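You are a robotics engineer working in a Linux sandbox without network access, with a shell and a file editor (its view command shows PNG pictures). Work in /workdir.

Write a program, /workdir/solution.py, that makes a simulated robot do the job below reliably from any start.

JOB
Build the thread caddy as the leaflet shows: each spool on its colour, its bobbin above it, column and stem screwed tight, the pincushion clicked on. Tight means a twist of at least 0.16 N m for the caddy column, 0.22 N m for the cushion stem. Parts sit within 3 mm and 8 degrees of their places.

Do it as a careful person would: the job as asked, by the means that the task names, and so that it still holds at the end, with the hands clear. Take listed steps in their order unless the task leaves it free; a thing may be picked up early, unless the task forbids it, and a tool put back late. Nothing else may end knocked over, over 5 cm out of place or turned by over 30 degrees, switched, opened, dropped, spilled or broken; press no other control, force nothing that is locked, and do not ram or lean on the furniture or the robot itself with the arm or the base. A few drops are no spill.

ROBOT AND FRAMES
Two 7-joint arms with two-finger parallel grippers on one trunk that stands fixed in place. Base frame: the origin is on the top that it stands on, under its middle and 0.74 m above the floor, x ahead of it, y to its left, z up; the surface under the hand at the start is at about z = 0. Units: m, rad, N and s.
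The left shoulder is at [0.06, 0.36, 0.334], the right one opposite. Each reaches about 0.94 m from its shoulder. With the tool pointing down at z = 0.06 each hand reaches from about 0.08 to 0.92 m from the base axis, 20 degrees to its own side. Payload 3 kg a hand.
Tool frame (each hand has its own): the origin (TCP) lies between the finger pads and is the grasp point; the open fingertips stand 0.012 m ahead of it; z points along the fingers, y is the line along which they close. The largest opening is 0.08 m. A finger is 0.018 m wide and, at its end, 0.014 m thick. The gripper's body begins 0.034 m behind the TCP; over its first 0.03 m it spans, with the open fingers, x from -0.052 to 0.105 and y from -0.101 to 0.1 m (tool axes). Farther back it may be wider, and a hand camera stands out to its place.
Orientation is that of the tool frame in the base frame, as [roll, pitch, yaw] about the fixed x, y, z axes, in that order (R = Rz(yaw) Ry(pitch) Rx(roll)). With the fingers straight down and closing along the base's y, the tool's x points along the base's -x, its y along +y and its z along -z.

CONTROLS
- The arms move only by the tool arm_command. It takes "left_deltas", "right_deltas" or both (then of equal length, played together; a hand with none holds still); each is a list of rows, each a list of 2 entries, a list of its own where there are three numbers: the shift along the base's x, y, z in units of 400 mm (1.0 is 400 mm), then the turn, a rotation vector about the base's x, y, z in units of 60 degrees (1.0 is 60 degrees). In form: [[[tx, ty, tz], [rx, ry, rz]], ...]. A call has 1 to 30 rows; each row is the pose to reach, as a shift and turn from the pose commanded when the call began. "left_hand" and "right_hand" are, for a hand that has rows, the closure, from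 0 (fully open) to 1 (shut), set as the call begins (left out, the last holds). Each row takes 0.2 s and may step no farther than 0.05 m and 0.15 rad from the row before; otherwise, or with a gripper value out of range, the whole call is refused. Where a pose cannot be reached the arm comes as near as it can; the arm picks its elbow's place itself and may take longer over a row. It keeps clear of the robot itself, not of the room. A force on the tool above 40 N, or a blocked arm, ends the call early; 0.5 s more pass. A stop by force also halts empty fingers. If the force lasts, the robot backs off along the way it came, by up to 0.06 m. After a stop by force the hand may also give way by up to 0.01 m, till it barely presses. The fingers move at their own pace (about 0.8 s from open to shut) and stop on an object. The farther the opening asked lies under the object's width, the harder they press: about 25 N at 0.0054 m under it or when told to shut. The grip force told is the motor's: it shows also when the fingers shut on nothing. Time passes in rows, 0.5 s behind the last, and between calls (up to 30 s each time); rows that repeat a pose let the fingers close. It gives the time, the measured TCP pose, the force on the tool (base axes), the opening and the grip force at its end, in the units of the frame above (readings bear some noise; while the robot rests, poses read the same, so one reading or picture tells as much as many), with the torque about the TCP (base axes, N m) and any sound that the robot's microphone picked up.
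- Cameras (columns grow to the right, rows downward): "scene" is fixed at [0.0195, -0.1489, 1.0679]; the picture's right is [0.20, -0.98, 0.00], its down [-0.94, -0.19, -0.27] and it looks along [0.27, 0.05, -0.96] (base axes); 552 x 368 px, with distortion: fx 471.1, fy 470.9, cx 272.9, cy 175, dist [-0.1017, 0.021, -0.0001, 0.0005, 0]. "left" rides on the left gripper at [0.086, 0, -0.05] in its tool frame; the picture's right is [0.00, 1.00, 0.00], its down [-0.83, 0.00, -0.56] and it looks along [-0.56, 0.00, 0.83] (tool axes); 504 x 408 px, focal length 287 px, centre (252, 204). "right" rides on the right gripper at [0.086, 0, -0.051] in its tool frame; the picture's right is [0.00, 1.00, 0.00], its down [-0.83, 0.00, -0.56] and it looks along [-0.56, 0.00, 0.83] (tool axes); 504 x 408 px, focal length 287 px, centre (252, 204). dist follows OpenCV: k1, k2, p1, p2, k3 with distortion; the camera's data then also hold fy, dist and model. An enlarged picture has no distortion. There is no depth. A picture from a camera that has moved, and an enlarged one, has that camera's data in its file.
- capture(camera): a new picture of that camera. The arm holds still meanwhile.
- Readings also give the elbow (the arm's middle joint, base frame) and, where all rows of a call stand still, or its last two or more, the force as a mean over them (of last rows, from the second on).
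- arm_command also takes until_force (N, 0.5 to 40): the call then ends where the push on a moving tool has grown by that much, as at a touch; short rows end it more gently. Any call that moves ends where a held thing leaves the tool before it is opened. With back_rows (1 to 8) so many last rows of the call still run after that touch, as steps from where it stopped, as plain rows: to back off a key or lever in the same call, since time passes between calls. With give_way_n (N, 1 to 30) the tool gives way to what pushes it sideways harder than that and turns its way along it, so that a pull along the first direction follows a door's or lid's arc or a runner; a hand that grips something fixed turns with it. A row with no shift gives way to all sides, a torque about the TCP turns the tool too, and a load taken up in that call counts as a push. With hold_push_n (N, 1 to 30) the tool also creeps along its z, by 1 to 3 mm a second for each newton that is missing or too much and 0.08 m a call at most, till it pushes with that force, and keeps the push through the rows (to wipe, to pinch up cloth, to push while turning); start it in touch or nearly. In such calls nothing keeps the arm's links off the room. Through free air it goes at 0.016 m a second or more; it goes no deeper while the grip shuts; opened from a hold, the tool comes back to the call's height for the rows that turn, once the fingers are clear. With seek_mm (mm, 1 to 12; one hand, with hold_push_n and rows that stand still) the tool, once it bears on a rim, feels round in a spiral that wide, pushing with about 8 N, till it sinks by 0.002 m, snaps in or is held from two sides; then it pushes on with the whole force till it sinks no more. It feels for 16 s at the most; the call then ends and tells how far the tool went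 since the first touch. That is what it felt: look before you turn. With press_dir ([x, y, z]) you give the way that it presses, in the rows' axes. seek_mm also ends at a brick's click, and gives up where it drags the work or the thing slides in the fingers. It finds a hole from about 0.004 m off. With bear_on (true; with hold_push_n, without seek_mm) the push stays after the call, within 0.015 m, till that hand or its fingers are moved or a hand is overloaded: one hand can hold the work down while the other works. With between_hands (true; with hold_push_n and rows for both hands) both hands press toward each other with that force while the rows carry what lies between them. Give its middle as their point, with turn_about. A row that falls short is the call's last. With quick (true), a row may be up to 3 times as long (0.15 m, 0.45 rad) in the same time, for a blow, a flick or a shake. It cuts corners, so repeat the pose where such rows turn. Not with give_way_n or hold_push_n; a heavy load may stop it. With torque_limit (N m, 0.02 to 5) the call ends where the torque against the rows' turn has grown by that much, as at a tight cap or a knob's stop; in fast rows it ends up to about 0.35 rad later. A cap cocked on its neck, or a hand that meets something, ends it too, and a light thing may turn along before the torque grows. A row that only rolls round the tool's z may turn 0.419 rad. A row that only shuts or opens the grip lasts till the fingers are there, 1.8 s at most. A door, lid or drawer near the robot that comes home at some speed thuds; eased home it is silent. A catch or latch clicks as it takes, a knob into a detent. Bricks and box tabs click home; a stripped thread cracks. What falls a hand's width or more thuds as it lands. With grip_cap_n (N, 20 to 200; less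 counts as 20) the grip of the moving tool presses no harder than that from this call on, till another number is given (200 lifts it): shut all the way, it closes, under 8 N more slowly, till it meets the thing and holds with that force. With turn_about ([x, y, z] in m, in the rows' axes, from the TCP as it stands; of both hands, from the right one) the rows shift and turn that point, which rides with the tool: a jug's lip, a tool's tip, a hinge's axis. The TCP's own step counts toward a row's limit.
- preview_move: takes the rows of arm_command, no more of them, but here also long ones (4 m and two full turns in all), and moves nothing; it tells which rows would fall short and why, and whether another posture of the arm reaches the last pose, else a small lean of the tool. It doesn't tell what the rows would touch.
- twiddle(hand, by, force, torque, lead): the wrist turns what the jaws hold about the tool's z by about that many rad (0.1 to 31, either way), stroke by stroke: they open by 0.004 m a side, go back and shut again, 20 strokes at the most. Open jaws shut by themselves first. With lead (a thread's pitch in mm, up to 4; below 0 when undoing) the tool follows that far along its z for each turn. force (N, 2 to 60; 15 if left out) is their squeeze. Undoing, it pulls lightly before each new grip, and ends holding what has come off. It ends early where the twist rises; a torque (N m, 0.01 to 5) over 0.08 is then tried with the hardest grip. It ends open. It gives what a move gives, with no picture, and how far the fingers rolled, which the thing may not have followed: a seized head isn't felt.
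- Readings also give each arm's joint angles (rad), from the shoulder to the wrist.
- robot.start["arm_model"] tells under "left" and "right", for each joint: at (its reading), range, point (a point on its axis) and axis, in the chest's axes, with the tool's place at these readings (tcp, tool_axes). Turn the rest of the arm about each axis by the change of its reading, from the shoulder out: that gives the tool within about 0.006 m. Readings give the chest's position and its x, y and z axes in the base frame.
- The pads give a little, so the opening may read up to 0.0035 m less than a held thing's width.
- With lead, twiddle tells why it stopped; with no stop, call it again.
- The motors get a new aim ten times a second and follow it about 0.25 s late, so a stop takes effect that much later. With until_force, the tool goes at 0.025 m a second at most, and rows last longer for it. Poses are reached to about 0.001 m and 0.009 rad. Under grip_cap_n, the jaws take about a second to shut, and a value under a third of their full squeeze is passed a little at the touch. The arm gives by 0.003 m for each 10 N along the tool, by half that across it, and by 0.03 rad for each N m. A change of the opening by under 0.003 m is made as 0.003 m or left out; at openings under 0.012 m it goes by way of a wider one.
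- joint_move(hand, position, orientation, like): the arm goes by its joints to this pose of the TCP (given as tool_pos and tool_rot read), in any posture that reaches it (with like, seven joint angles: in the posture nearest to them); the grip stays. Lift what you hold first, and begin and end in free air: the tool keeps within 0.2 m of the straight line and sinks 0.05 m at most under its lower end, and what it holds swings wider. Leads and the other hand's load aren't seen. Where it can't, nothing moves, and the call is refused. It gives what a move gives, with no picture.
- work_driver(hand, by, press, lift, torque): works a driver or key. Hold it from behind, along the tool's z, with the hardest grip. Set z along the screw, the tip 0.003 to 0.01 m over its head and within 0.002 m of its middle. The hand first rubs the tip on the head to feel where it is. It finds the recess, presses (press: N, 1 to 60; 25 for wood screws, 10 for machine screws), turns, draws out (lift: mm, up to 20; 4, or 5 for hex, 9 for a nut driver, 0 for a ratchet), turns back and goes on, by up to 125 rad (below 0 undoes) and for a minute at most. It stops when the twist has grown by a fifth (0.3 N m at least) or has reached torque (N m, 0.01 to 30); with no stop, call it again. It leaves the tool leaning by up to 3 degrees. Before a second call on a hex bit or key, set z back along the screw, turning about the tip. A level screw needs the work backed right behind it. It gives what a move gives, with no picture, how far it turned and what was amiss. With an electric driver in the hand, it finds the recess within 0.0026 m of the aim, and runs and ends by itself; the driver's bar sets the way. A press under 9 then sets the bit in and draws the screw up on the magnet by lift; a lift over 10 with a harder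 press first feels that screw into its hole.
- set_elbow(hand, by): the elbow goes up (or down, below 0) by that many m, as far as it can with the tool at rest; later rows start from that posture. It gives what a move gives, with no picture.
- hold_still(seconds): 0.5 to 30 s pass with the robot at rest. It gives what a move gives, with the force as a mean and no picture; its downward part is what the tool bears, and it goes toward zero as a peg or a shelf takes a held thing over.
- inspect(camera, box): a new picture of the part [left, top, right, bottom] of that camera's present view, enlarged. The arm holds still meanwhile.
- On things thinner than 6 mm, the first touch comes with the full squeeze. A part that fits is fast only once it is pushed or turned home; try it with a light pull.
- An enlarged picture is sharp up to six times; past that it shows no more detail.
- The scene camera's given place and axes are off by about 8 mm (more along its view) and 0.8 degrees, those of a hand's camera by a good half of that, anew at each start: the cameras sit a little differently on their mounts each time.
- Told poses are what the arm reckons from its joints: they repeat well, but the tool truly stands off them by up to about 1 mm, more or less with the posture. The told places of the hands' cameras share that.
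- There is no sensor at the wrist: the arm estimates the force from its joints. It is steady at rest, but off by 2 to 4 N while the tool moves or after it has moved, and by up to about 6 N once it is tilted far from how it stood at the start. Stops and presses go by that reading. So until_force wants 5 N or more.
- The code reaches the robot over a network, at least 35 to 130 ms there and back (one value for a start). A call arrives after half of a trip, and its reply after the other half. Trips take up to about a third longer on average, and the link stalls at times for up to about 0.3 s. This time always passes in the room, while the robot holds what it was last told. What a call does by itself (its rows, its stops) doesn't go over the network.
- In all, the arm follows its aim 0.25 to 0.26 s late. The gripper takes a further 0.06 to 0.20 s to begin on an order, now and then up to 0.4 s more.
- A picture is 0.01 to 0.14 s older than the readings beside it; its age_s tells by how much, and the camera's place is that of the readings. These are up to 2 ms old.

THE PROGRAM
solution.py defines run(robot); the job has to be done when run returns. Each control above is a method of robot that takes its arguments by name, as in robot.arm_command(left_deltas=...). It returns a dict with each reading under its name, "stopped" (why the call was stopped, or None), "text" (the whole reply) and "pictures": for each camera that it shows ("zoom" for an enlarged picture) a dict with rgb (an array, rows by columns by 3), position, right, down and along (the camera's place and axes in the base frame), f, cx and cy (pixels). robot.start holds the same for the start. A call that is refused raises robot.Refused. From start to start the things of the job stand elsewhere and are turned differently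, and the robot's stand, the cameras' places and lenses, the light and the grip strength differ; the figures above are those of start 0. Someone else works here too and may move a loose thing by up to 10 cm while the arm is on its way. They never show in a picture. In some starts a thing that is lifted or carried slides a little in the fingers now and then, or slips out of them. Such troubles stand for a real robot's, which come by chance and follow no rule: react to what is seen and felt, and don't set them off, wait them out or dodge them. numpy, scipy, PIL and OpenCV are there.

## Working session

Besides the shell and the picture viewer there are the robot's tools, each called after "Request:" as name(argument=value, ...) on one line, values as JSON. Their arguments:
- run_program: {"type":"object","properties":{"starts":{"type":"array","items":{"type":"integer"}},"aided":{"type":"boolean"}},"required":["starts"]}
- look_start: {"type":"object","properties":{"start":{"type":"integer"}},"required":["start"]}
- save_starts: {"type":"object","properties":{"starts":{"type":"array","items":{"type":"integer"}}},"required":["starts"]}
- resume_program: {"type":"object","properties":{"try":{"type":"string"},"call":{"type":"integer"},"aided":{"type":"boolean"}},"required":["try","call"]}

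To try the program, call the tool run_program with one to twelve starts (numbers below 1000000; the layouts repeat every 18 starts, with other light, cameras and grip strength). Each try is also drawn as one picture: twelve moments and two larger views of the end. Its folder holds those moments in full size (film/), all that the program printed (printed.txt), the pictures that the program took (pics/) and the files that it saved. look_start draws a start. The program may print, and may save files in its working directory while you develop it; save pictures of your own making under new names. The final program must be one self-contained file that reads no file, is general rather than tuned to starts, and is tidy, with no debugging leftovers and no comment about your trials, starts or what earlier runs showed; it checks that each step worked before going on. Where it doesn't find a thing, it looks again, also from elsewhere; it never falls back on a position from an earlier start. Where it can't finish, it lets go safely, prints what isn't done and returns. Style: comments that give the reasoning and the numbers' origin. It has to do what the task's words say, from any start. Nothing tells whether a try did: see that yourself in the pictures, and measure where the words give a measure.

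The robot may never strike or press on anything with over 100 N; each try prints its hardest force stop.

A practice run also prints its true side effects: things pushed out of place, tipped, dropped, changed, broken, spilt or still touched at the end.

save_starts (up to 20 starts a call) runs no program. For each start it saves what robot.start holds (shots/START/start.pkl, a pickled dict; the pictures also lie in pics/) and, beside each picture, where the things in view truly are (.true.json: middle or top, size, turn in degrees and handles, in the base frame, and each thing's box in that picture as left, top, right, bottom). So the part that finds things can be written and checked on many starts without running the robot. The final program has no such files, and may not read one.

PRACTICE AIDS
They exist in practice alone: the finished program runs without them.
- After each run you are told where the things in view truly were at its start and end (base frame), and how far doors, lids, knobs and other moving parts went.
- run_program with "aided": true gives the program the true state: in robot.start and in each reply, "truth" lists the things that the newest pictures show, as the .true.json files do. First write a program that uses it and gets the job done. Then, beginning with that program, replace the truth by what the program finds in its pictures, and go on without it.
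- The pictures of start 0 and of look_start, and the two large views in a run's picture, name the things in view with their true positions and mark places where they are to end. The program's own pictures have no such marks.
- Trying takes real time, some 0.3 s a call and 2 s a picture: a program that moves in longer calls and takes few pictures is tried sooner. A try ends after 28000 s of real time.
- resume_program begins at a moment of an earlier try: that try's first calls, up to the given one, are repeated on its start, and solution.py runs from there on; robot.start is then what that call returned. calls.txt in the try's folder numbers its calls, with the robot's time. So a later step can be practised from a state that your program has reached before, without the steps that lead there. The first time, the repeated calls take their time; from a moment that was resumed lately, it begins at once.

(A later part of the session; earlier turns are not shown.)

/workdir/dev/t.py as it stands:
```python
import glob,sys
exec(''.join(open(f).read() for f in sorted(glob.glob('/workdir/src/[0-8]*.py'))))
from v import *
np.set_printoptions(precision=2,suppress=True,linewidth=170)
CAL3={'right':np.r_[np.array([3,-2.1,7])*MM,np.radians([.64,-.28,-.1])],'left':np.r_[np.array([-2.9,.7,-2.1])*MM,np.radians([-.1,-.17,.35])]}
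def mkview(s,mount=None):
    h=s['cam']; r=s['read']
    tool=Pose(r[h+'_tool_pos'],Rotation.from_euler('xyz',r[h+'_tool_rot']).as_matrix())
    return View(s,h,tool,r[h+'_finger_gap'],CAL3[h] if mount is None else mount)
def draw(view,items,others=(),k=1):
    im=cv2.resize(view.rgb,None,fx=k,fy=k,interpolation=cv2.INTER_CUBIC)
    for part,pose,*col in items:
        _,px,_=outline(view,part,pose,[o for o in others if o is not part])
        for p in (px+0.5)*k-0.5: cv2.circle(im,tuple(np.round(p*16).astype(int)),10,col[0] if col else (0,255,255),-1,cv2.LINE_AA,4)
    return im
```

```bash
cd /workdir; a=$(grep -n "====  purple spool" runs/036_start76/log.txt | cut -d: -f1); b=$(grep -n "====  blue spool" runs/036_start76/log.txt | cut -d: -f1); sed -n ${a},${b}p runs/036_start76/log.txt | grep -v "joint  ->" | grep -v "^     " | cut -c1-170 | head -230
```

```text
====  purple spool
  wall 3856 cpu 180
  PLAN purple spool ('purple spool', 'l 1.10 hd -100 p 0.56 d0', 'l 1.37 hd  129 p 0.56 d0', 'None') 4.3s
  c639 t1178 l arm_c {'left_hand': 0.5125} -> [246.4 791.  713. ] gap 38.6 F[-0.8  0.7 -0.1] g0  
  shot 142 f 620
  LOCATE 0.81 purple spool [239.5 561.7 3.7 | ax 0.0 -0.0 | yaw -2.3]
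  c645 t1186 l arm_c {'until_force': 7} -> [239.4 562.2  79. ] gap 38.6 F[ 0.2 -0.2  0.6] g0  
  FEEL left 0.3
  shot 143 f 530
  LOCATE 0.78 purple spool [240.1 562.0 3.9 | ax 0.0 -0.0 | yaw -2.3]
  c647 t1187 l arm_c  -> [239.7 562.2  71.3] gap 38.6 F[ 0.6 -0.6  0.6] g0  
  c648 t1189 l arm_c {'until_force': 7} -> [239.7 561.9  49.4] gap 38.6 F[ 1.5 -0.7  0.9] g0  
  FEEL left 0.5
  c649 t1190 l arm_c {'left_hand': 1.0} -> [239.7 561.9  49.4] gap 28.1 F[ 1.8 -0.9  1.4] g27  
  c650 t1191 l arm_c  -> [239.6 561.5 129.4] gap 0.0 F[0.6 0.3 0.8] g21  stopped in row 4 (left hand): the held thing left the tool; the commanded pose is now the measure
  SETBACK in advance : the left arm was stopped: stopped in row 4 (left hand): the held thing left the tool; the commanded pose is now the measured one (last agreement 0.
  RECOVER
  c651 t1193 l hold_ {'seconds': 1.0} -> [239.7 561.5 129.1] gap 0.0 F[0.6 0.4 0.6] g21  
  shot 144 f 287
  shot 145 f 287
  shot 146 f 287
  shot 147 f 287
  shot 148 f 287
  shot 149 f 287
  shot 150 f 287
  shot 151 f 287
  shot 152 f 699
  ANCHOR 0.73 [251.6 251.4 110.5 | ax 0.0 0.0 | yaw 6.0]
  shot 153 f 1137
  NOT ON PIN 0.08
  shot 154 f 1126
  RECOGNISE spool [201.99 582.98  18.5 ] lean 90 -> (array([207.5 , 578.15,  18.5 ]), 'lean 90 brg 152', '0.70') last 0.70 2.6s
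  MISSING []
  PLAN purple spool ('purple spool', 'l 3.57 hd -118 p 0.60 d0', 'l 0.24 hd  -90 p -0.00 d0', '[350.7 3.5 18.5 | ax 57.3 0.0 | yaw 0.0]') 7.6s
  c688 t1267 l arm_c {'left_hand': 0.25} -> [229.1 629.9 124.7] gap 60.2 F[ 2.7 -0.4 -0.2] g0  
  shot 155 f 616
  LOCATE 0.78 purple spool [185.2 590.1 18.2 | ax 50.8 -26.6 | yaw 159.8]
  c692 t1272 l arm_c {'until_force': 7} -> [207.4 578.4  57.6] gap 60.2 F[ 0.8 -0.6 -0.2] g0  
  FEEL left 0.1
  shot 156 f 534
  LOCATE 0.73 purple spool [185.3 589.8 18.3 | ax 50.8 -26.6 | yaw 159.8]
  c694 t1273 l arm_c  -> [207.5 578.4  49.8] gap 60.2 F[ 1.  -1.7  0.7] g0  
  c695 t1275 l arm_c {'until_force': 7} -> [207.7 578.5  21.9] gap 60.2 F[1.8 0.  1.1] g0  
  FEEL left 0.1
  c696 t1276 l arm_c {'left_hand': 1.0} -> [207.7 578.5  21.9] gap 50.0 F[1.7 0.2 1. ] g27  
  c697 t1278 l arm_c  -> [206.9 578.1  92.2] gap 50.0 F[ 2.1 -0.3 -0.4] g27  
  shot 157 f 523
  HOLD 0.76 [2.23 -24.76 2.89 | sw 162.4 side 89.7]
  DEST [350.7 3.5 18.5 | ax 57.3 0.0 | yaw 0.0] l 0.23 hd  -90 p -0.00 d0
  shot 158 f 520
  HOLD 0.81 [2.07 -25.02 2.81 | sw 156.4 side 89.7]
  c706 t1290 l arm_c {'until_force': 7} -> [375.5   1.2  33.6] gap 50.0 F[ 0.4 -1.4  1.2] g27  
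  FEEL left 0.2
  c707 t1292 l arm_c {'until_force': 7} -> [376.    1.2  22. ] gap 50.0 F[ 1.5 -0.2  0.6] g27  stopped in row 5 (left hand): the force on the tool changed by as much as w
  c708 t1293 l arm_c {'until_force': 7} -> [376.    1.1  22. ] gap 50.0 F[0.4 0.2 3.3] g27  
  FEEL left 1.1
  c709 t1295 l arm_c {'left_hand': 0.25} -> [376.    1.1  21.9] gap 60.1 F[ 1.4 -0.3  0.8] g0  
  c710 t1296 l arm_c  -> [375.4   1.5  86.6] gap 60.1 F[ 0.1 -1.7 -0.7] g0  
  PLAN purple spool ('purple spool', 'l 1.03 hd  180 p 0.56 d0', 'l 2.09 hd  -53 p -1.01 d0', 'None') 11.7s
  c711 t1309 l arm_c {'left_hand': 0.5125} -> [375.6   1.3  86.3] gap 39.1 F[ 0.1 -1.5 -0.8] g0  
  shot 159 f 705
  LOCATE 0.88 purple spool [351.2 9.2 18.4 | ax 57.3 -0.2 | yaw 89.8]
  c717 t1318 l arm_c {'until_force': 7} -> [395.7   9.2  57.4] gap 39.1 F[ 0.5 -1.7 -0.9] g0  
  FEEL left -0.3
  shot 160 f 560
  LOCATE 0.91 purple spool [350.9 9.1 18.4 | ax 57.3 -0.2 | yaw 89.8]
  c719 t1320 l arm_c  -> [396.2   8.8  50.1] gap 39.1 F[ 1.6 -0.8  1.2] g0  
  c720 t1321 l arm_c {'until_force': 7} -> [396.4   8.8  22.2] gap 39.1 F[ 3.1  0.2 -0.3] g0  
  FEEL left 0.4
  c721 t1322 l arm_c {'left_hand': 1.0} -> [396.4   8.8  22.3] gap 28.1 F[3.1 0.1 0.3] g27  
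  c722 t1324 l arm_c  -> [395.1   9.2 112.4] gap 28.1 F[ 2.1 -0.3 -0.9] g28  
  shot 161 f 552
  HOLD 0.76 [-36.50 -0.04 27.03 | sw 58.1 side -0.1]
  DEST None l 2.09 hd  -53 p -1.01 d0
  shot 162 f 550
  HOLD 0.96 [-30.59 0.14 32.89 | sw 48.4 side -0.1]
  DEST None l 1.99 hd  -63 p -0.84 d0
  shot 163 f 555
  HOLD 0.94 [-31.07 -0.00 33.19 | sw 48.3 side -0.2]
  LOOKOUT [40.  0.  0.]
  c730 t1332 l arm_c  -> [320.2 211.9 258.8] gap 28.1 F[ 1.  -0.6  1.1] g27  
  shot 164 f 560
  HOLD 0.90 [-30.79 -0.29 33.11 | sw 48.3 side -0.2]
  shot 165 f 855
  ANCHOR 0.75 [252.6 251.8 110.0 | ax 0.0 0.0 | yaw 6.3]
  c733 t1335 l arm_c  -> [281.9 211.8 258.4] gap 28.1 F[ 2.4 -1.6 -0.4] g27  
  c735 t1336 l arm_c  -> [281.8 211.8 236.2] gap 28.1 F[ 1.1 -1.6  0.8] g27  
  c736 t1337 l arm_c {'until_force': 7} -> [282.  211.7 234.9] gap 28.1 F[ 0.3 -1.7  1.7] g27  stopped in row 4 (left hand): the force on the tool changed by as much as w
  FEEL left 9.9
  c737 t1338 l arm_c  -> [281.5 212.1 257.8] gap 28.1 F[ 0.5 -1.4 -0.7] g27  
  LOOKOUT [40.  0.  0.]
  c739 t1339 l arm_c  -> [321.7 212.2 257.8] gap 28.1 F[ 0.7 -0.6  1.4] g27  
  shot 166 f 556
  HOLD 0.91 [-31.00 0.03 32.96 | sw 48.4 side -0.3]
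  shot 167 f 855
  ANCHOR 0.73 [252.8 252.2 110.4 | ax 0.0 0.0 | yaw 5.1]
  c742 t1342 l arm_c  -> [280.3 212.  258.2] gap 28.1 F[ 0.8 -2.   0.9] g28  
  c744 t1343 l arm_c  -> [281.  211.8 236.7] gap 28.1 F[ 1.5 -1.7  1.2] g27  
  c745 t1344 l arm_c {'until_force': 7} -> [280.9 211.6 234.8] gap 28.1 F[ 1.4 -2.9  2.6] g27  stopped in row 4 (left hand): the force on the tool changed by as much as w
  c746 t1345 l arm_c {'until_force': 7} -> [281.1 211.3 234.9] gap 28.1 F[ 1.  -3.2  2.4] g26  stopped in row 3 (left hand): the force on the tool changed by as much as w
  FEEL left 9.4
  c747 t1346 l arm_c  -> [280.9 212.1 258.6] gap 28.1 F[ 1.  -1.9 -0.2] g27  
  LOOKOUT [40.  0.  0.]
  c749 t1347 l arm_c  -> [320.9 212.5 258.8] gap 28.1 F[-0.7 -1.8  0.6] g27  
  shot 168 f 556
  HOLD 0.90 [-31.08 0.21 32.97 | sw 48.4 side -0.3]
  shot 169 f 855
  ANCHOR 0.70 [252.7 252.1 110.4 | ax 0.0 0.0 | yaw 5.2]
  c752 t1350 l arm_c  -> [281.9 211.6 258.2] gap 28.1 F[ 1.3 -1.3  1.2] g27  
  c754 t1351 l arm_c  -> [281.9 212.3 236.4] gap 28.1 F[ 0.1 -2.9  1.8] g27  
  c755 t1352 l arm_c  -> [282.4 211.3 236.5] gap 28.1 F[-0.3 -2.5  1.6] g27  
  c756 t1352 l arm_c  -> [282.4 211.4 236.6] gap 28.1 F[-0.1 -2.4  1.7] g27  
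  c757 t1353 l arm_c  -> [282.4 211.4 236.5] gap 28.1 F[-0.2 -2.4  1.7] g27  
  c758 t1354 l arm_c {'until_force': 7} -> [281.4 211.7 235.1] gap 28.1 F[-0.5 -2.5  2. ] g27  stopped in row 4 (left hand): the force on the tool changed by as much as w
  FEEL left 9.6
  c759 t1355 l arm_c  -> [281.3 211.9 257.5] gap 28.1 F[ 0.9 -2.5  0. ] g27  
  LOOKOUT [40.  0.  0.]
  c761 t1356 l arm_c  -> [320.1 212.2 258.3] gap 28.1 F[-0.9 -2.2  2. ] g27  
  shot 170 f 558
  HOLD 0.90 [-31.02 0.56 33.24 | sw 48.4 side -0.3]
  shot 171 f 851
  ANCHOR 0.77 [253.3 252.0 110.1 | ax 0.0 0.0 | yaw 6.3]
  c764 t1359 l arm_c  -> [279.5 212.7 257.7] gap 28.1 F[ 1.5 -2.   0.3] g27  
  c766 t1360 l arm_c  -> [279.5 212.8 236.3] gap 28.1 F[-0.6 -1.7  0.7] g27  
  c767 t1361 l arm_c  -> [279.9 211.6 235.9] gap 28.1 F[-0.3 -0.9  0.7] g27  
  c768 t1362 l arm_c {'until_force': 7} -> [280.1 211.4 234.8] gap 28.1 F[-0.9 -1.3  1.9] g26  stopped in row 4 (left hand): the force on the tool changed by as much as w
  FEEL left 9.5
  c769 t1363 l arm_c  -> [279.8 211.8 258.2] gap 28.1 F[ 0.4 -1.1  1.1] g27  
  LOOKOUT [40.  0.  0.]
  c771 t1364 l arm_c  -> [321.4 212.  258.2] gap 28.1 F[ 0.8 -0.5  1.2] g27  
  shot 172 f 560
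  HOLD 0.91 [-30.93 0.03 32.85 | sw 48.4 side -0.3]
  shot 173 f 856
  ANCHOR 0.75 [253.0 252.0 110.2 | ax 0.0 0.0 | yaw 6.2]
  c774 t1367 l arm_c  -> [280.6 213.7 257.6] gap 28.1 F[ 1.6 -2.7  1.3] g27  
  c776 t1367 l arm_c  -> [281.  213.3 236.1] gap 27.9 F[-0.5 -2.2  1.3] g27  
  c777 t1368 l arm_c  -> [281.1 213.3 236.4] gap 27.9 F[-0.7 -2.   0.9] g27  
  c778 t1369 l arm_c  -> [282.1 213.9 236.4] gap 27.9 F[-0.6 -2.4  0.7] g28  
  c779 t1370 l arm_c  -> [282.  213.9 236.4] gap 27.9 F[-0.5 -2.7  0.6] g27  
  c780 t1371 l arm_c {'until_force': 7} -> [282.3 213.5 234.8] gap 27.9 F[-0.9 -2.4  0.8] g28  stopped in row 4 (left hand): the force on the tool changed by as much as w
  c781 t1372 l arm_c {'until_force': 7} -> [282.3 213.5 234.8] gap 27.9 F[-0.9 -2.2  0.5] g27  stopped in row 3 (left hand): the force on the tool changed by as much as w
  FEEL left 9.6
  c782 t1373 l arm_c  -> [280.9 213.9 258. ] gap 27.9 F[-0.7 -1.6  0.9] g27  
  LOOKOUT [40.  0.  0.]
  c784 t1374 l arm_c  -> [321.7 213.2 258.1] gap 27.9 F[-0.4 -2.2  0.2] g27  
  shot 174 f 556
  HOLD 0.91 [-31.43 0.08 32.38 | sw 48.8 side -0.4]
  shot 175 f 855
  ANCHOR 0.73 [252.7 252.0 110.2 | ax 0.0 0.0 | yaw 6.1]
  c787 t1377 l arm_c  -> [281.6 211.7 258.6] gap 27.9 F[ 1.4 -1.2  2.5] g27  
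  c789 t1378 l arm_c  -> [281.  211.3 235.3] gap 27.9 F[ 1.  -1.4  2.1] g27  
  c790 t1379 l arm_c {'until_force': 7} -> [281.2 210.9 234.7] gap 27.9 F[ 1.5 -1.8  1.7] g26  stopped in row 4 (left hand): the force on the tool changed by as much as w
  FEEL left 9.5
  c791 t1380 l arm_c  -> [280.9 211.3 258. ] gap 27.9 F[ 0.6 -1.7  0.5] g27  
  shot 176 f 555
  HOLD 0.93 [-30.94 0.38 32.24 | sw 48.8 side -0.3]
  DEST [375.7 3.5 4.0 | ax 0.0 0.0 | yaw 0.0] l 1.36 hd  -59 p -0.85 d0
  c793 t1381 l arm_c  -> [281.  211.4 278.8] gap 27.9 F[ 1.3 -1.3  0.2] g27  
  shot 177 f 552
  HOLD 0.85 [-31.63 0.41 32.21 | sw 48.9 side -0.4]
  c798 t1388 l arm_c {'until_force': 7} -> [377.4   0.6  61.5] gap 27.9 F[-0.1 -2.6  1.2] g27  
  FEEL left 0.5
  c799 t1390 l arm_c {'until_force': 7} -> [377.8  -0.2  51.6] gap 27.9 F[ 2.1 -2.   2.3] g27  stopped in row 5 (left hand): the force on the tool changed by as much as w
  c800 t1391 l arm_c {'until_force': 7} -> [377.7   0.1  51.5] gap 27.9 F[ 0.9 -2.2  1.7] g27  stopped in row 2 (left hand): the force on the tool changed by as much as w
  FEEL left 3.0
  c801 t1392 l arm_c {'left_hand': 0.5125} -> [377.7   0.1  51.4] gap 38.8 F[ 1.2 -1.9  1.4] g0  
  c802 t1394 l arm_c  -> [377.6   0.9 133.4] gap 38.8 F[ 0.8 -1.1  0.1] g0  
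  SETBACK in advance : the purple spool does not find its pin (last agreement 0.85)
  RECOVER
  c803 t1395 l hold_ {'seconds': 1.0} -> [377.7   0.7 133.5] gap 38.8 F[ 1.2 -1.2  0.2] g0  
  shot 178 f 287
  shot 179 f 287
  shot 180 f 287
  shot 181 f 287
  shot 182 f 287
  shot 183 f 287
  shot 184 f 287
  shot 185 f 287
  shot 186 f 991
  RECOGNISE spool [378.08  -3.44  29.  ] lean 0 -> (array([378.1 ,  -2.76,  29.23]), 'lean 0 brg 0', '0.83') last 0.83 1.3s
  MISSING []
  PLAN purple spool ('purple spool', 'r 0.53 hd   50 p -0.25 d0', 'r 1.21 hd  -43 p -0.25 d0', 'None') 0.7s
  c832 t1445 r arm_c {'right_hand': 0.5125} -> [400.5   9.2 145. ] gap 39.1 F[ 0.  -1.6  1.1] g0  
  shot 187 f 898
  LOCATE 0.80 purple spool [378.4 -2.6 4.0 | ax 0.0 -0.0 | yaw -0.0]
  c837 t1453 r arm_c {'until_force': 7} -> [378.5  -2.7  79.6] gap 39.1 F[-0.9 -0.2  1.5] g0  
  FEEL left 0.6
  shot 188 f 603
  LOCATE 0.84 purple spool [378.4 -2.3 4.3 | ax 0.0 -0.0 | yaw -0.0]
  c839 t1454 r arm_c  -> [378.7  -2.8  71.9] gap 39.1 F[-1.3  0.1  1.4] g0  
  c840 t1455 r arm_c  -> [377.9  -2.   70.9] gap 39.1 F[-1.   0.   1.2] g0  
  c841 t1456 r arm_c  -> [377.8  -2.1  70.7] gap 39.1 F[-1.  -0.1  1.2] g0  
  c842 t1457 r arm_c  -> [378.3  -3.1  71.9] gap 39.1 F[-1.3 -0.1  0.8] g0  
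  c843 t1458 r arm_c {'until_force': 7} -> [378.6  -2.4  49.5] gap 39.1 F[0.  0.3 1.4] g0  
  FEEL left 0.2
  c844 t1459 r arm_c {'right_hand': 1.0} -> [378.6  -2.4  49.4] gap 28.1 F[0.1 0.2 1.5] g27  
  c845 t1462 r arm_c  -> [379.5  -1.7 128.3] gap 28.1 F[ 0.8  0.  -0.7] g27  
  shot 189 f 497
  HOLD 0.88 [-10.76 0.23 43.46 | sw 14.1 side -0.1]
  DEST None r 1.20 hd  -43 p -0.25 d0
  shot 190 f 495
  HOLD 0.84 [-10.90 -0.15 43.78 | sw 14.2 side -0.1]
  LOOKOUT [20.  0.  0.]
  c852 t1468 r arm_c  -> [299.6 215.9 257.6] gap 28.1 F[-0.9  0.4  1. ] g26  
  shot 191 f 497
  HOLD 0.84 [-11.06 -0.11 43.06 | sw 14.1 side -0.2]
  shot 192 f 765
  ANCHOR 0.81 [251.8 251.1 110.1 | ax 0.0 0.0 | yaw 6.6]
  c855 t1471 r arm_c  -> [279.1 215.  258.1] gap 28.1 F[1.5 0.8 0.1] g27  
  c857 t1472 r arm_c  -> [278.6 216.  235.3] gap 28.1 F[0.9 0.3 1.1] g27  
  c858 t1473 r arm_c  -> [279.3 215.  235.6] gap 28.1 F[0.8 0.4 0.8] g27  
  c859 t1473 r arm_c  -> [278.5 216.1 235.3] gap 28.1 F[1.  0.  0.7] g27  
  c860 t1474 r arm_c  -> [279.2 214.9 235.6] gap 28.1 F[ 0.7 -0.2  0.6] g26  
  c861 t1476 r arm_c {'until_force': 7} -> [278.7 215.3 224.5] gap 28.1 F[ 1.2 -0.1  1.1] g27  
  FEEL left -0.0
  c862 t1479 r arm_c {'until_force': 7} -> [278.4 215.6 165.4] gap 28.1 F[0.2 0.6 2.5] g27  
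  FEEL left 0.9
  c863 t1480 r arm_c {'right_hand': 0.5125} -> [278.1 215.4 164.1] gap 39.1 F[0.2 0.5 1.3] g0  
  c864 t1481 r arm_c  -> [278.1 215.  232.4] gap 39.1 F[0.  0.4 0. ] g0  
  LOOKOUT [ 20.   -34.64   0.  ]
  c865 t1482 r arm_c  -> [298.5 180.4 232.5] gap 39.1 F[0.3 0.7 0.1] g0  
  shot 193 f 741
  SEAT 0.90 [-0.28  0.08  0.2 ] [278.7 215.0 120.1 | ax 0.0 0.0 | yaw 6.6]
  c867 t1484 r arm_c  -> [298.1 180.6 277.9] gap 39.1 F[ 0.7 -0.9 -0.1] g0  
====  blue spool
```

```bash
cd /workdir; cat src/75_look.py; cat dev/show.py
```

```text
# ---------------------------------------------------------------- close looks

FINE = 0.4 * MM  # half the width of an edge in an enlarged picture
# Agreement from close by: a part that is there has 0.6 to 0.95, a chance likeness
# up to 0.3, and a fit that has locked on some of the wrong edges up to 0.67.
CHANCE, SEEN, SURE = 0.3, 0.45, 0.69


def measure_level(view, part, expected, reach, spread, others):
    """Where a part is that can only have slid and turned on its support."""
    turning = part.keyed or expected.lies
    angles = np.arange(-0.26, 0.27, 0.02) if turning else [0]
    guesses = [expected.nudged(np.r_[0, 0, 0, 0, 0, angle]) for angle in angles]
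    return measure(view, part, expected, guesses, lattice(reach, FINE * X, FINE * Y),
                   [reach, reach, spread, 0, 0, 0.2 * turning], others)


def recognise(view, part, hunch, others):
    """The pose of a lost part near the hunch, or None. It may be propped on a tray's rim or a neighbour."""
    level = measure_level(view, part, hunch, 8 * MM, 2 * MM, others)
    middle, floor = level(part.middle), hunch(part.skin)[:, 2].min()
    tilted = [Pose(middle, spin(toward(a), tilt) @ level.R) * Pose(-part.middle)
              for a in HEADINGS[::3] for tilt in (0.07, 0.14, 0.21, 0.3, 0.4)]
    propped = measure(view, part, level, [resting(part, pose, floor) for pose in tilted],
                      lattice(5 * MM, FINE * X, FINE * Y), [5 * MM] * 3 + [0.2] * 3, others)
    score, pose = max((agreement(view, part, level, others), level),
                      (agreement(view, part, propped, others) - 0.08, propped), key=lambda option: option[0])
    return pose if score > FOUND else None


def surroundings(part, pose):
    """Points that frame the part with 12 mm to spare."""
    return pose(part.skin + 0.012 * unit(part.skin - part.middle))


def locate(arm, part, reach):
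    """Measures a loose part from where the hand stands. If it isn't seen, it counts as lost."""
    view, expected = arm.look(surroundings(part, part.pose)), part.pose
    others = arm.scene.near(expected.p, part)
    part.pose = measure_level(view, part, expected, reach, 0.5 * MM, others)
    if agreement(view, part, part.pose, others) < SEEN:
        part.pose = None
        raise Setback(f"the {part.name} is not where it was")


def measure_hold(arm):
    """How the load sits in the fingers. It can only have slid or swung in the pads' plane;
    a wide search follows if a narrow one leaves doubt."""
    arm.check_grip()
    part, tool, expected = arm.load, arm.tool, arm.tool * arm.hold
    view = arm.look(np.vstack([expected(part.skin), tool(circle(0.02, 0.01))]))
    spread = [3 * MM, 3 * MM if part.keyed else MM, 3 * MM, 0.005, 0.1, 0.1 if part.keyed else 0.005]
    closing, sight = tool.R[:, 1], unit(expected(part.middle) - view.eye)
    sideways = (fit([view], part, expected, spread, axes=tool.R).p - expected.p) @ closing * closing
    for reach, swing in ((0.005, 0.2), (min(0.014, part.length / 2), 0.8)):
        guesses = [tool * Pose(0 * Z, spin(Y, angle)) * arm.hold for angle in np.arange(-swing, swing, 0.02)]
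        shifts = sideways + lattice(reach, FINE * np.cross(sight, closing), 1.5 * MM * sight)
        pose = measure(view, part, expected, guesses, shifts, spread, axes=tool.R)
        if (score := agreement(view, part, pose)) > SURE:
            break
    # Dark wood over dark wood shows few edges, but those are enough to tell that it sits as before.
    if score < (CHANCE if part.apart(pose, expected) < 2.5 * MM else SEEN):
        raise Setback(f"the {part.name} is not seen in the fingers")
    arm.hold = tool.inverse() * pose


def tool_for(arm, place):
    """The tool pose that brings the load to the place; only a keyed part takes its turn about its own axis too."""
    now = arm.tool * arm.hold
    axes = place.R if arm.load.keyed else shortest_turn(now.axis, place.axis) @ now.R
    return Pose(place.p, axes) * arm.hold.inverse()


def lookout(arm, start, points, others):
    """The free tool pose nearest to start from which neither the others nor the load hide the points."""
    space = Space(arm)
    shifts = [r * toward(a) + h * Z for r in np.arange(0, 0.11, 0.02) for a in HEADINGS[::3] for h in (0, 0.025, 0.05)]
    for pose in (start.shifted(shift) for shift in sorted(shifts, key=norm)):
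        load = [arm.load.at(pose * arm.hold)] if arm.load else []
        if arm.view_from(pose).shows(points, others + load).all():
            q = arm.chain.follow(arm.q, pose)
            if q is not None and np.all(space.room(q, arm.boxes()) > (6 * MM, 0)):
                return pose
    return start


def measure_anchor(arm, part):
    """Measures the piece of the caddy that the part goes on, round the part's pin. The
    whole assembly can't be mistaken, but its parts have play; so the piece alone has the last word."""
    scene, anchor = arm.scene, part.anchor
    width = 0.035 + part.radius * part.on_pin  # wide enough to see past the part
    view = arm.look(part.home(np.vstack([circle(width, h) for h in (part.pin - 0.04, part.pin + 0.005)])))
    disc = scene.top_disc
    whole = scene.assembly(disc)
    others = [p for p in scene.near(anchor.pose.p) if not (p.fitted and p.rests_on(disc))] + arm.carried
    for reach in (0.004, 0.012):
        # Its true height is known, but the arm's reckoning of it may be off by some 0.7 mm.
        pose = measure_level(view, whole, disc.pose.shifted(-scene.base.pose.p[2] * Z), reach, 0.7 * MM, others)
        if (score := agreement(view, whole, pose, others)) > SURE:
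            break
    if score < SEEN:
        raise Setback(f"the {disc.name} is not where it was")
    scene.move_caddy(disc, pose)
    others = scene.near(anchor.pose.p, anchor) + arm.carried
    spread = [0.5 * MM, 0.5 * MM, 0.3 * MM, 0, 0, 0.01 * anchor.keyed]
    scene.move_caddy(anchor, fit([view], anchor, anchor.pose, spread, others, window=0.6 * MM))


def top_of(part):
    return part.home(circle(min(part.radius, 0.01), part.length, 8))


def look_at_pin(arm, part):
    """How the part sits on its pin, or None if it isn't there."""
    home, others = part.home, arm.scene.near(part.home.p, part)
    view = arm.look(surroundings(part, home))
    shifts = lattice(1.3 * MM, FINE * X, FINE * Y)[:, None] + lattice(6 * MM, FINE * Z)
    pose = measure(view, part, home, [home], shifts.reshape(-1, 3),
                   [0.6 * MM, 0.6 * MM, 5 * MM, 0, 0, 0.1 * part.keyed], others)
    return pose if agreement(view, part, pose, others) > SEEN else None


def check_seat(arm, part):
    """Looks whether the part has come to sit on its place; if so, it counts as fitted."""
    arm.move(lookout(arm, arm.aim, top_of(part), arm.scene.near(part.home.p, part)))
    if part.kind in FASTENED:  # the work on it may have pushed the caddy along
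        measure_anchor(arm, part)
    part.pose = look_at_pin(arm, part)
    if part.pose is None or norm(part.pose.p - part.home.p) > 2.5 * MM:
        raise Setback(f"the {part.name} does not sit on its place")
    part.pose, part.fitted = Pose(part.home.p, part.pose.R), True


from t import *
# python3 show.py RUN START idx,idx,.. [cols] [scale] : pictures with the program's beliefs drawn in
def parts_of(s):
    out=[]
    for n,(p,R,f) in s['scene'].items():
        w=n.split(); out.append(Part(w[-1],w[0] if len(w)>1 else None).at(Pose(p,R)))
    return out
def view_of(s): return mkview(s,s['mount'])
def load1(run,st,i): return pickle.load(open(glob.glob(f'/workdir/runs/{int(run):03d}_start{st}')[0]+'/shot%03d.pkl'%i,'rb'))
if __name__=='__main__':
    ims=[]; idx=eval(sys.argv[3]); 
    for i in idx:
        s=load1(sys.argv[1],sys.argv[2],i); v=view_of(s); ps=parts_of(s)
        items=[(p,p.pose) for p in ps]
        if s['load']:
            w=s['load'][0].split(); L=Part(w[-1]).at(v.tool*Pose(*s['load'][1:])); items.append((L,L.pose,(255,0,255))); ps.append(L)
        ims.append(v.rgb if len(sys.argv)>6 else draw(v,items,ps))
    grid(ims,int(sys.argv[4]) if len(sys.argv)>4 else 3,scale=float(sys.argv[5]) if len(sys.argv)>5 else 1,labels=list(idx))
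```

```bash
cd /workdir/dev; OMP_NUM_THREADS=1 timeout 200 python3 show.py 36 76 "[161,162,164,177]" 2 1.4
```

```text
(no output)
```

View /workdir/tmp/a.png

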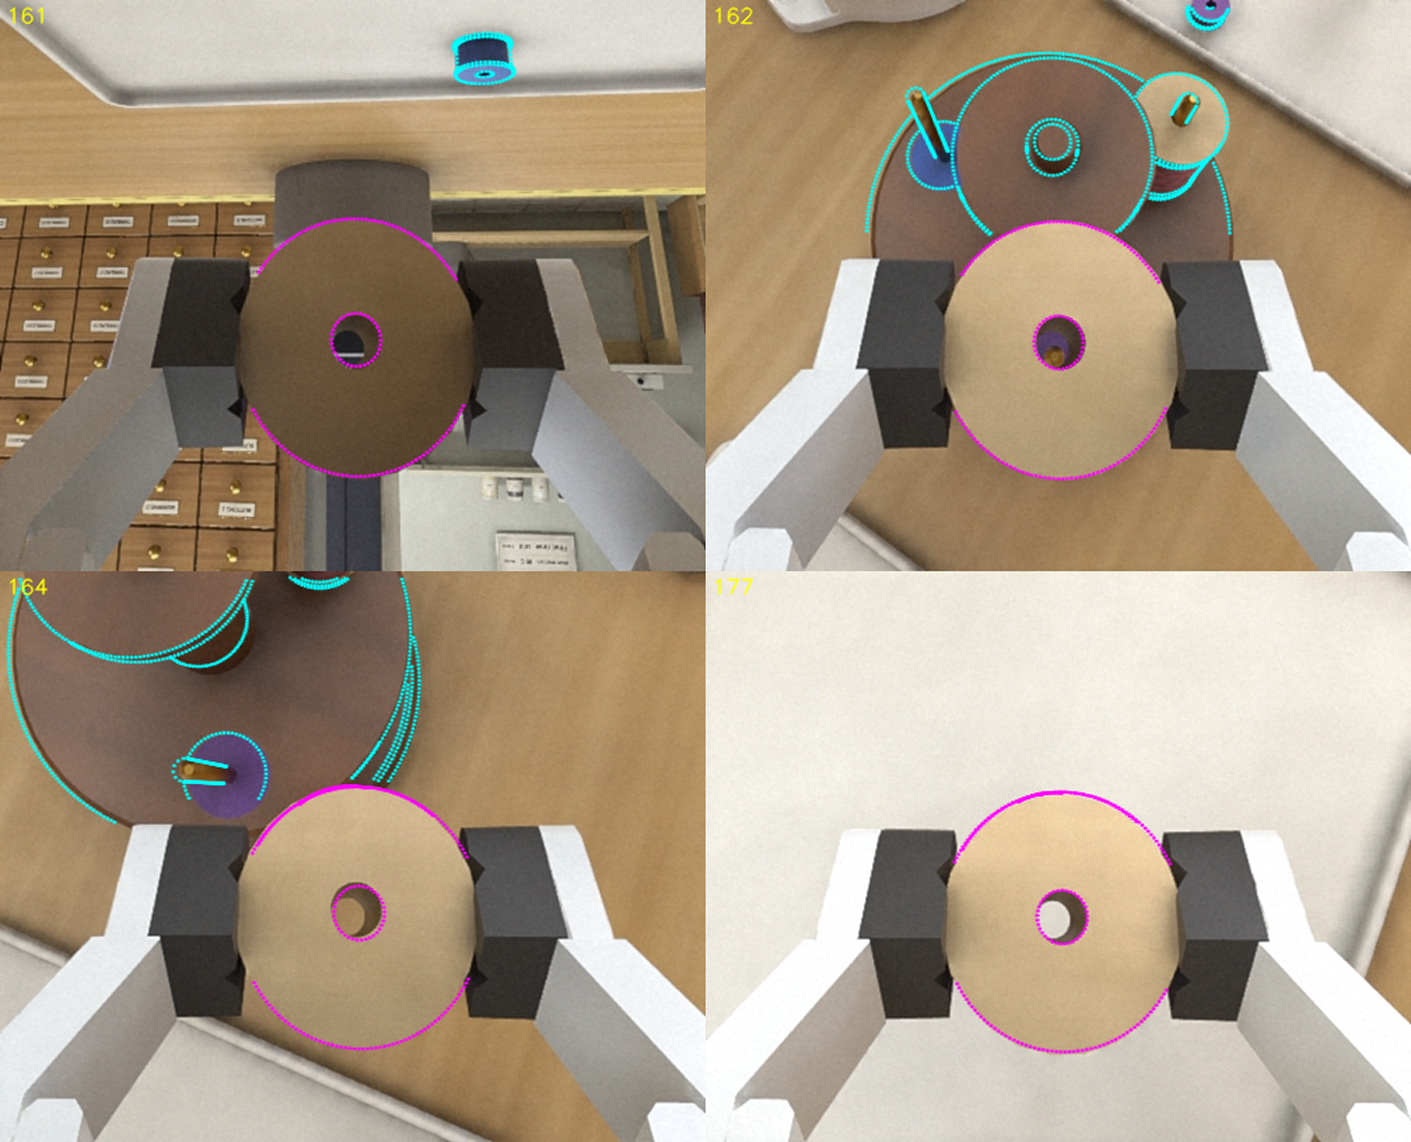

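```bash
cd /workdir; grep -n -B3 -A8 "end_on" runs/029_start59/solution.py | head -90; cat src/20_view.py
```

```text
# ---------------------------------------------------------------- measuring in pictures

class View:
    """A picture with the camera's pose, corrected by the hand's calibrated mount."""

    def __init__(self, picture, hand, tool, gap, mount):
        self.rgb, self.hand, self.tool, self.gap = picture["rgb"], hand, tool, gap
        self.f = picture["f"]
        self.centre = np.array([picture["cx"], picture["cy"]]) - 0.5  # pixel i is centred on i + 0.5
        self.size = np.array(self.rgb.shape[1::-1])
        axes = Rotation.from_matrix(np.c_[picture["right"], picture["down"], picture["along"]]).as_matrix()
        self.told = Pose(picture["position"], axes)
        self.set_mount(mount)
        # On a log scale an edge is as strong in shade as in the light.
        self.log = cv2.GaussianBlur(np.log(self.rgb.astype(np.float32) + 25), (0, 0), 1.0)
        self._field = None

    def set_mount(self, mount):
        self.camera = self.told * Pose(mount[:3], turn(mount[3:]))
        self.eye = self.camera.p

    def project(self, points):
        q = self.camera.local(points)
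        return self.centre + self.f * q[..., :2] / np.maximum(q[..., 2:], 1e-3)

    def ray(self, pixel):
        q = (np.asarray(pixel, float) - self.centre) / self.f
        return unit(np.concatenate([q, np.ones_like(q[..., :1])], -1) @ self.camera.R.T)

    def on_level(self, pixel, z):
        ray = self.ray(pixel)
        return self.eye + ray * (z - self.eye[2]) / np.minimum(ray[..., 2:], -1e-3)

    def pixel_size(self, points):
        return np.maximum(self.camera.local(points)[..., 2], 1e-3) / self.f

    def shows(self, points, others=()):
        """Which points lie in the picture and are covered by neither a finger nor one of the others."""
        pixel = self.project(points)
        seen = np.all((pixel > 4) & (pixel < self.size - 5), -1) & (self.camera.local(points)[..., 2] > 0.02)
        eye = self.tool.local(self.eye)
        ray = self.tool.local(points) - eye + 1e-9
        for low, high in finger_boxes(self.gap):
            a, b = (low - 1.5 * MM - eye) / ray, (high + 1.5 * MM - eye) / ray
            enter, leave = np.minimum(a, b).max(-1), np.maximum(a, b).min(-1)
            seen &= (enter > leave) | (enter > 1)
        for other in others:
            seen[seen] = ~other.hides(points[seen], self.eye, other.pose, 0.8 * MM)
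        return seen

    def colours(self, points):
        return sample(self.rgb, self.project(points)).astype(float)

    @property
    def field(self):
        if self._field is None:
            self._field = edge_field(self.log)
        return self._field


def sample(image, pixels):
    """Bilinear samples at an array of pixel places (column, row) of any shape."""
    flat = np.asarray(pixels, np.float32).reshape(-1, 2)
    width = int(np.sqrt(len(flat))) + 1  # remap takes no more than 32767 rows or columns
    rows = np.pad(flat, ((0, width - len(flat) % width), (0, 0))).reshape(-1, width, 2)
    out = cv2.remap(image, rows, None, cv2.INTER_LINEAR, borderMode=cv2.BORDER_REPLICATE)
    return out.reshape(-1, *image.shape[2:])[:len(flat)].reshape(*np.shape(pixels)[:-1], *image.shape[2:])


def edge_field(log):
    """Each pixel's edge direction as a doubled angle, of length 1 at a clear edge
    and 0 on a plain face. Texture averages out in it and contrast does not count."""
    gx, gy = (cv2.Sobel(log, -1, *order, ksize=3, scale=1 / 8) for order in ((1, 0), (0, 1)))
    xx, xy, yy = dot(gx, gx), dot(gx, gy), dot(gy, gy)
    return np.dstack([xx - yy, 2 * xy]) / (xx + yy + 0.025 ** 2)[..., None]


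def doubled(normals):
    return np.stack([normals[..., 0] ** 2 - normals[..., 1] ** 2, 2 * normals[..., 0] * normals[..., 1]], -1)


def outline(view, part, pose, others=()):
    """The part's edges that the view shows: points in the part, pixels, normals in the picture."""
    step = max(0.4 * MM, 3 * view.pixel_size(pose(np.outer((0, part.length), Z))).min())
    points, tangents = part.edges(pose, view.eye, step)
    seen = view.shows(pose(points), others)
    points, tangents = points[seen], tangents[seen]
    pixels = view.project(pose(points))
    along = unit(view.project(pose(points + 0.1 * MM * tangents)) - pixels)
    return points, pixels, along[:, ::-1] * [1, -1]


def agreement(view, part, pose, others=()):
    """How well the picture's edges bear out this pose: near 0 by chance, 0.5 to 0.9 if right."""
    _, pixels, normals = outline(view, part, pose, others)
    return dot(sample(view.field, pixels), doubled(normals)).mean() if len(pixels) >= 12 else 0.0


def evidence(view, part, pose, shifts, others):
    """For each shift of the pose, the agreement above chance summed along the outline.
    Unlike the mean, it does not favour a pose that hides its faint edges."""
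    points, pixels, normals = outline(view, part, pose, others)
    once = np.unique(np.round(pixels / 4), axis=0, return_index=True)[1]
    pixels = view.project(pose(points[once]) + shifts[:, None])
    return (dot(sample(view.field, pixels), doubled(normals[once])) - 0.2).sum(1)


def match(view, part, pose, window, others=()):
    """For each model point the nearest clear edge along its normal, within the window (m)."""
    points, pixels, normals = outline(view, part, pose, others)
    if not len(points):
        return points, pixels, normals
    reach = max(2.0, window / view.pixel_size(pose(points.mean(0))))
    offsets = np.arange(-np.ceil(reach) - 1, np.ceil(reach) + 1.1, 0.5)
    across = pixels[:, None] + offsets[:, None] * normals[:, None]
    along = normals[:, None, ::-1] * [1, -1]
    profile = sum(sample(view.log, across + k * along) for k in (-1, 0, 1)) / 3
    slope = norm(profile[:, 2:] - profile[:, :-2])
    before, here, after = slope[:, :-2], slope[:, 1:-1], slope[:, 2:]
    offsets = offsets[2:-2]
    merit = (here >= before) * (here > after) * here / (here + 0.04) * np.exp(-0.7 * (offsets / reach) ** 2)
    row, best = np.arange(len(points)), merit.argmax(1)
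    a, b, c = before[row, best], here[row, best], after[row, best]
    found = offsets[best] + 0.25 * (a - c) / np.minimum(a - 2 * b + c, -1e-9)
    good = merit[row, best] > 0.22
    return points[good], (pixels + found[:, None] * normals)[good], normals[good]


def misses(view, pose, matches):
    """Distances (m) between the model's edges and the picture's."""
    points, pixels, normals = matches
    return dot(view.project(pose(points)) - pixels, normals) * view.pixel_size(pose(points))


def fit(views, part, guess, spread, others=(), prior=None, axes=np.eye(3), window=1.5 * MM):
    """Refines a pose until the model's edges lie on the pictures'. spread gives,
    in the given axes, how far each shift and turn may be expected from prior."""
    prior = prior or guess
    scale = np.kron(np.eye(2), axes) * np.asarray(spread)
    pose = guess
    for width in np.geomspace(window, 0.4 * MM, 5):
        found = [match(v, part, pose, width, others) for v in views]
        count = sum(len(m[0]) for m in found)
        if count < 10:
            break
        for _ in range(3):
            error = np.concatenate([misses(v, pose, m) for v, m in zip(views, found)])
            slopes = np.array([np.concatenate([misses(v, pose.nudged(1e-5 * e), m) for v, m in zip(views, found)])
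                               - error for e in np.eye(6)]).T / 1e-5
            # Neighbouring points err alike, so all together count as 30 of 0.1 mm each.
            weight = 30 / count / (0.1 * MM) ** 2 / (1 + (error / (0.3 * width)) ** 2) ** 2
            off, J = prior.way_to(pose), slopes @ scale
            normal = J.T @ (weight[:, None] * J) + np.eye(6)
            pose = prior.nudged(scale @ np.linalg.solve(normal, J.T @ (weight * (slopes @ off - error))))
    return pose


def measure(view, part, expected, guesses, shifts, spread, others=(), axes=np.eye(3)):
    """The pose that the picture bears out best. Edges lie so close together that a fit can
    lock on the wrong ones, so it starts from the likeliest of all guesses and shifts."""
    rated = []
    for guess in guesses:
        merits = evidence(view, part, guess, shifts, others)
        rated.append((merits.max(), guess.shifted(shifts[merits.argmax()])))
    starts = [expected, *(pose for _, pose in sorted(rated, key=lambda r: -r[0])[:4])]
    poses = [fit([view], part, start, spread, others, expected, axes, 0.8 * MM) for start in starts]
    # Seen from its side or end, a bobbin's rings coincide; the sum would reward a tilt that parts them.
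    merits = [agreement(view, part, pose) if part.kind == "bobbin" and not others
              else evidence(view, part, pose, np.zeros((1, 3)), others)[0] for pose in poses]
    merits[0] *= 1.04  # in a close call, nothing has moved
    return poses[np.argmax(merits)]


def lattice(reach, *steps):
    """All shifts that are whole numbers of these step vectors, each out to the reach."""
    counts = [np.arange(-(reach // norm(step)), reach // norm(step) + 1) for step in steps]
    return np.stack(np.meshgrid(*counts), -1).reshape(-1, len(steps)) @ np.array(steps)
```

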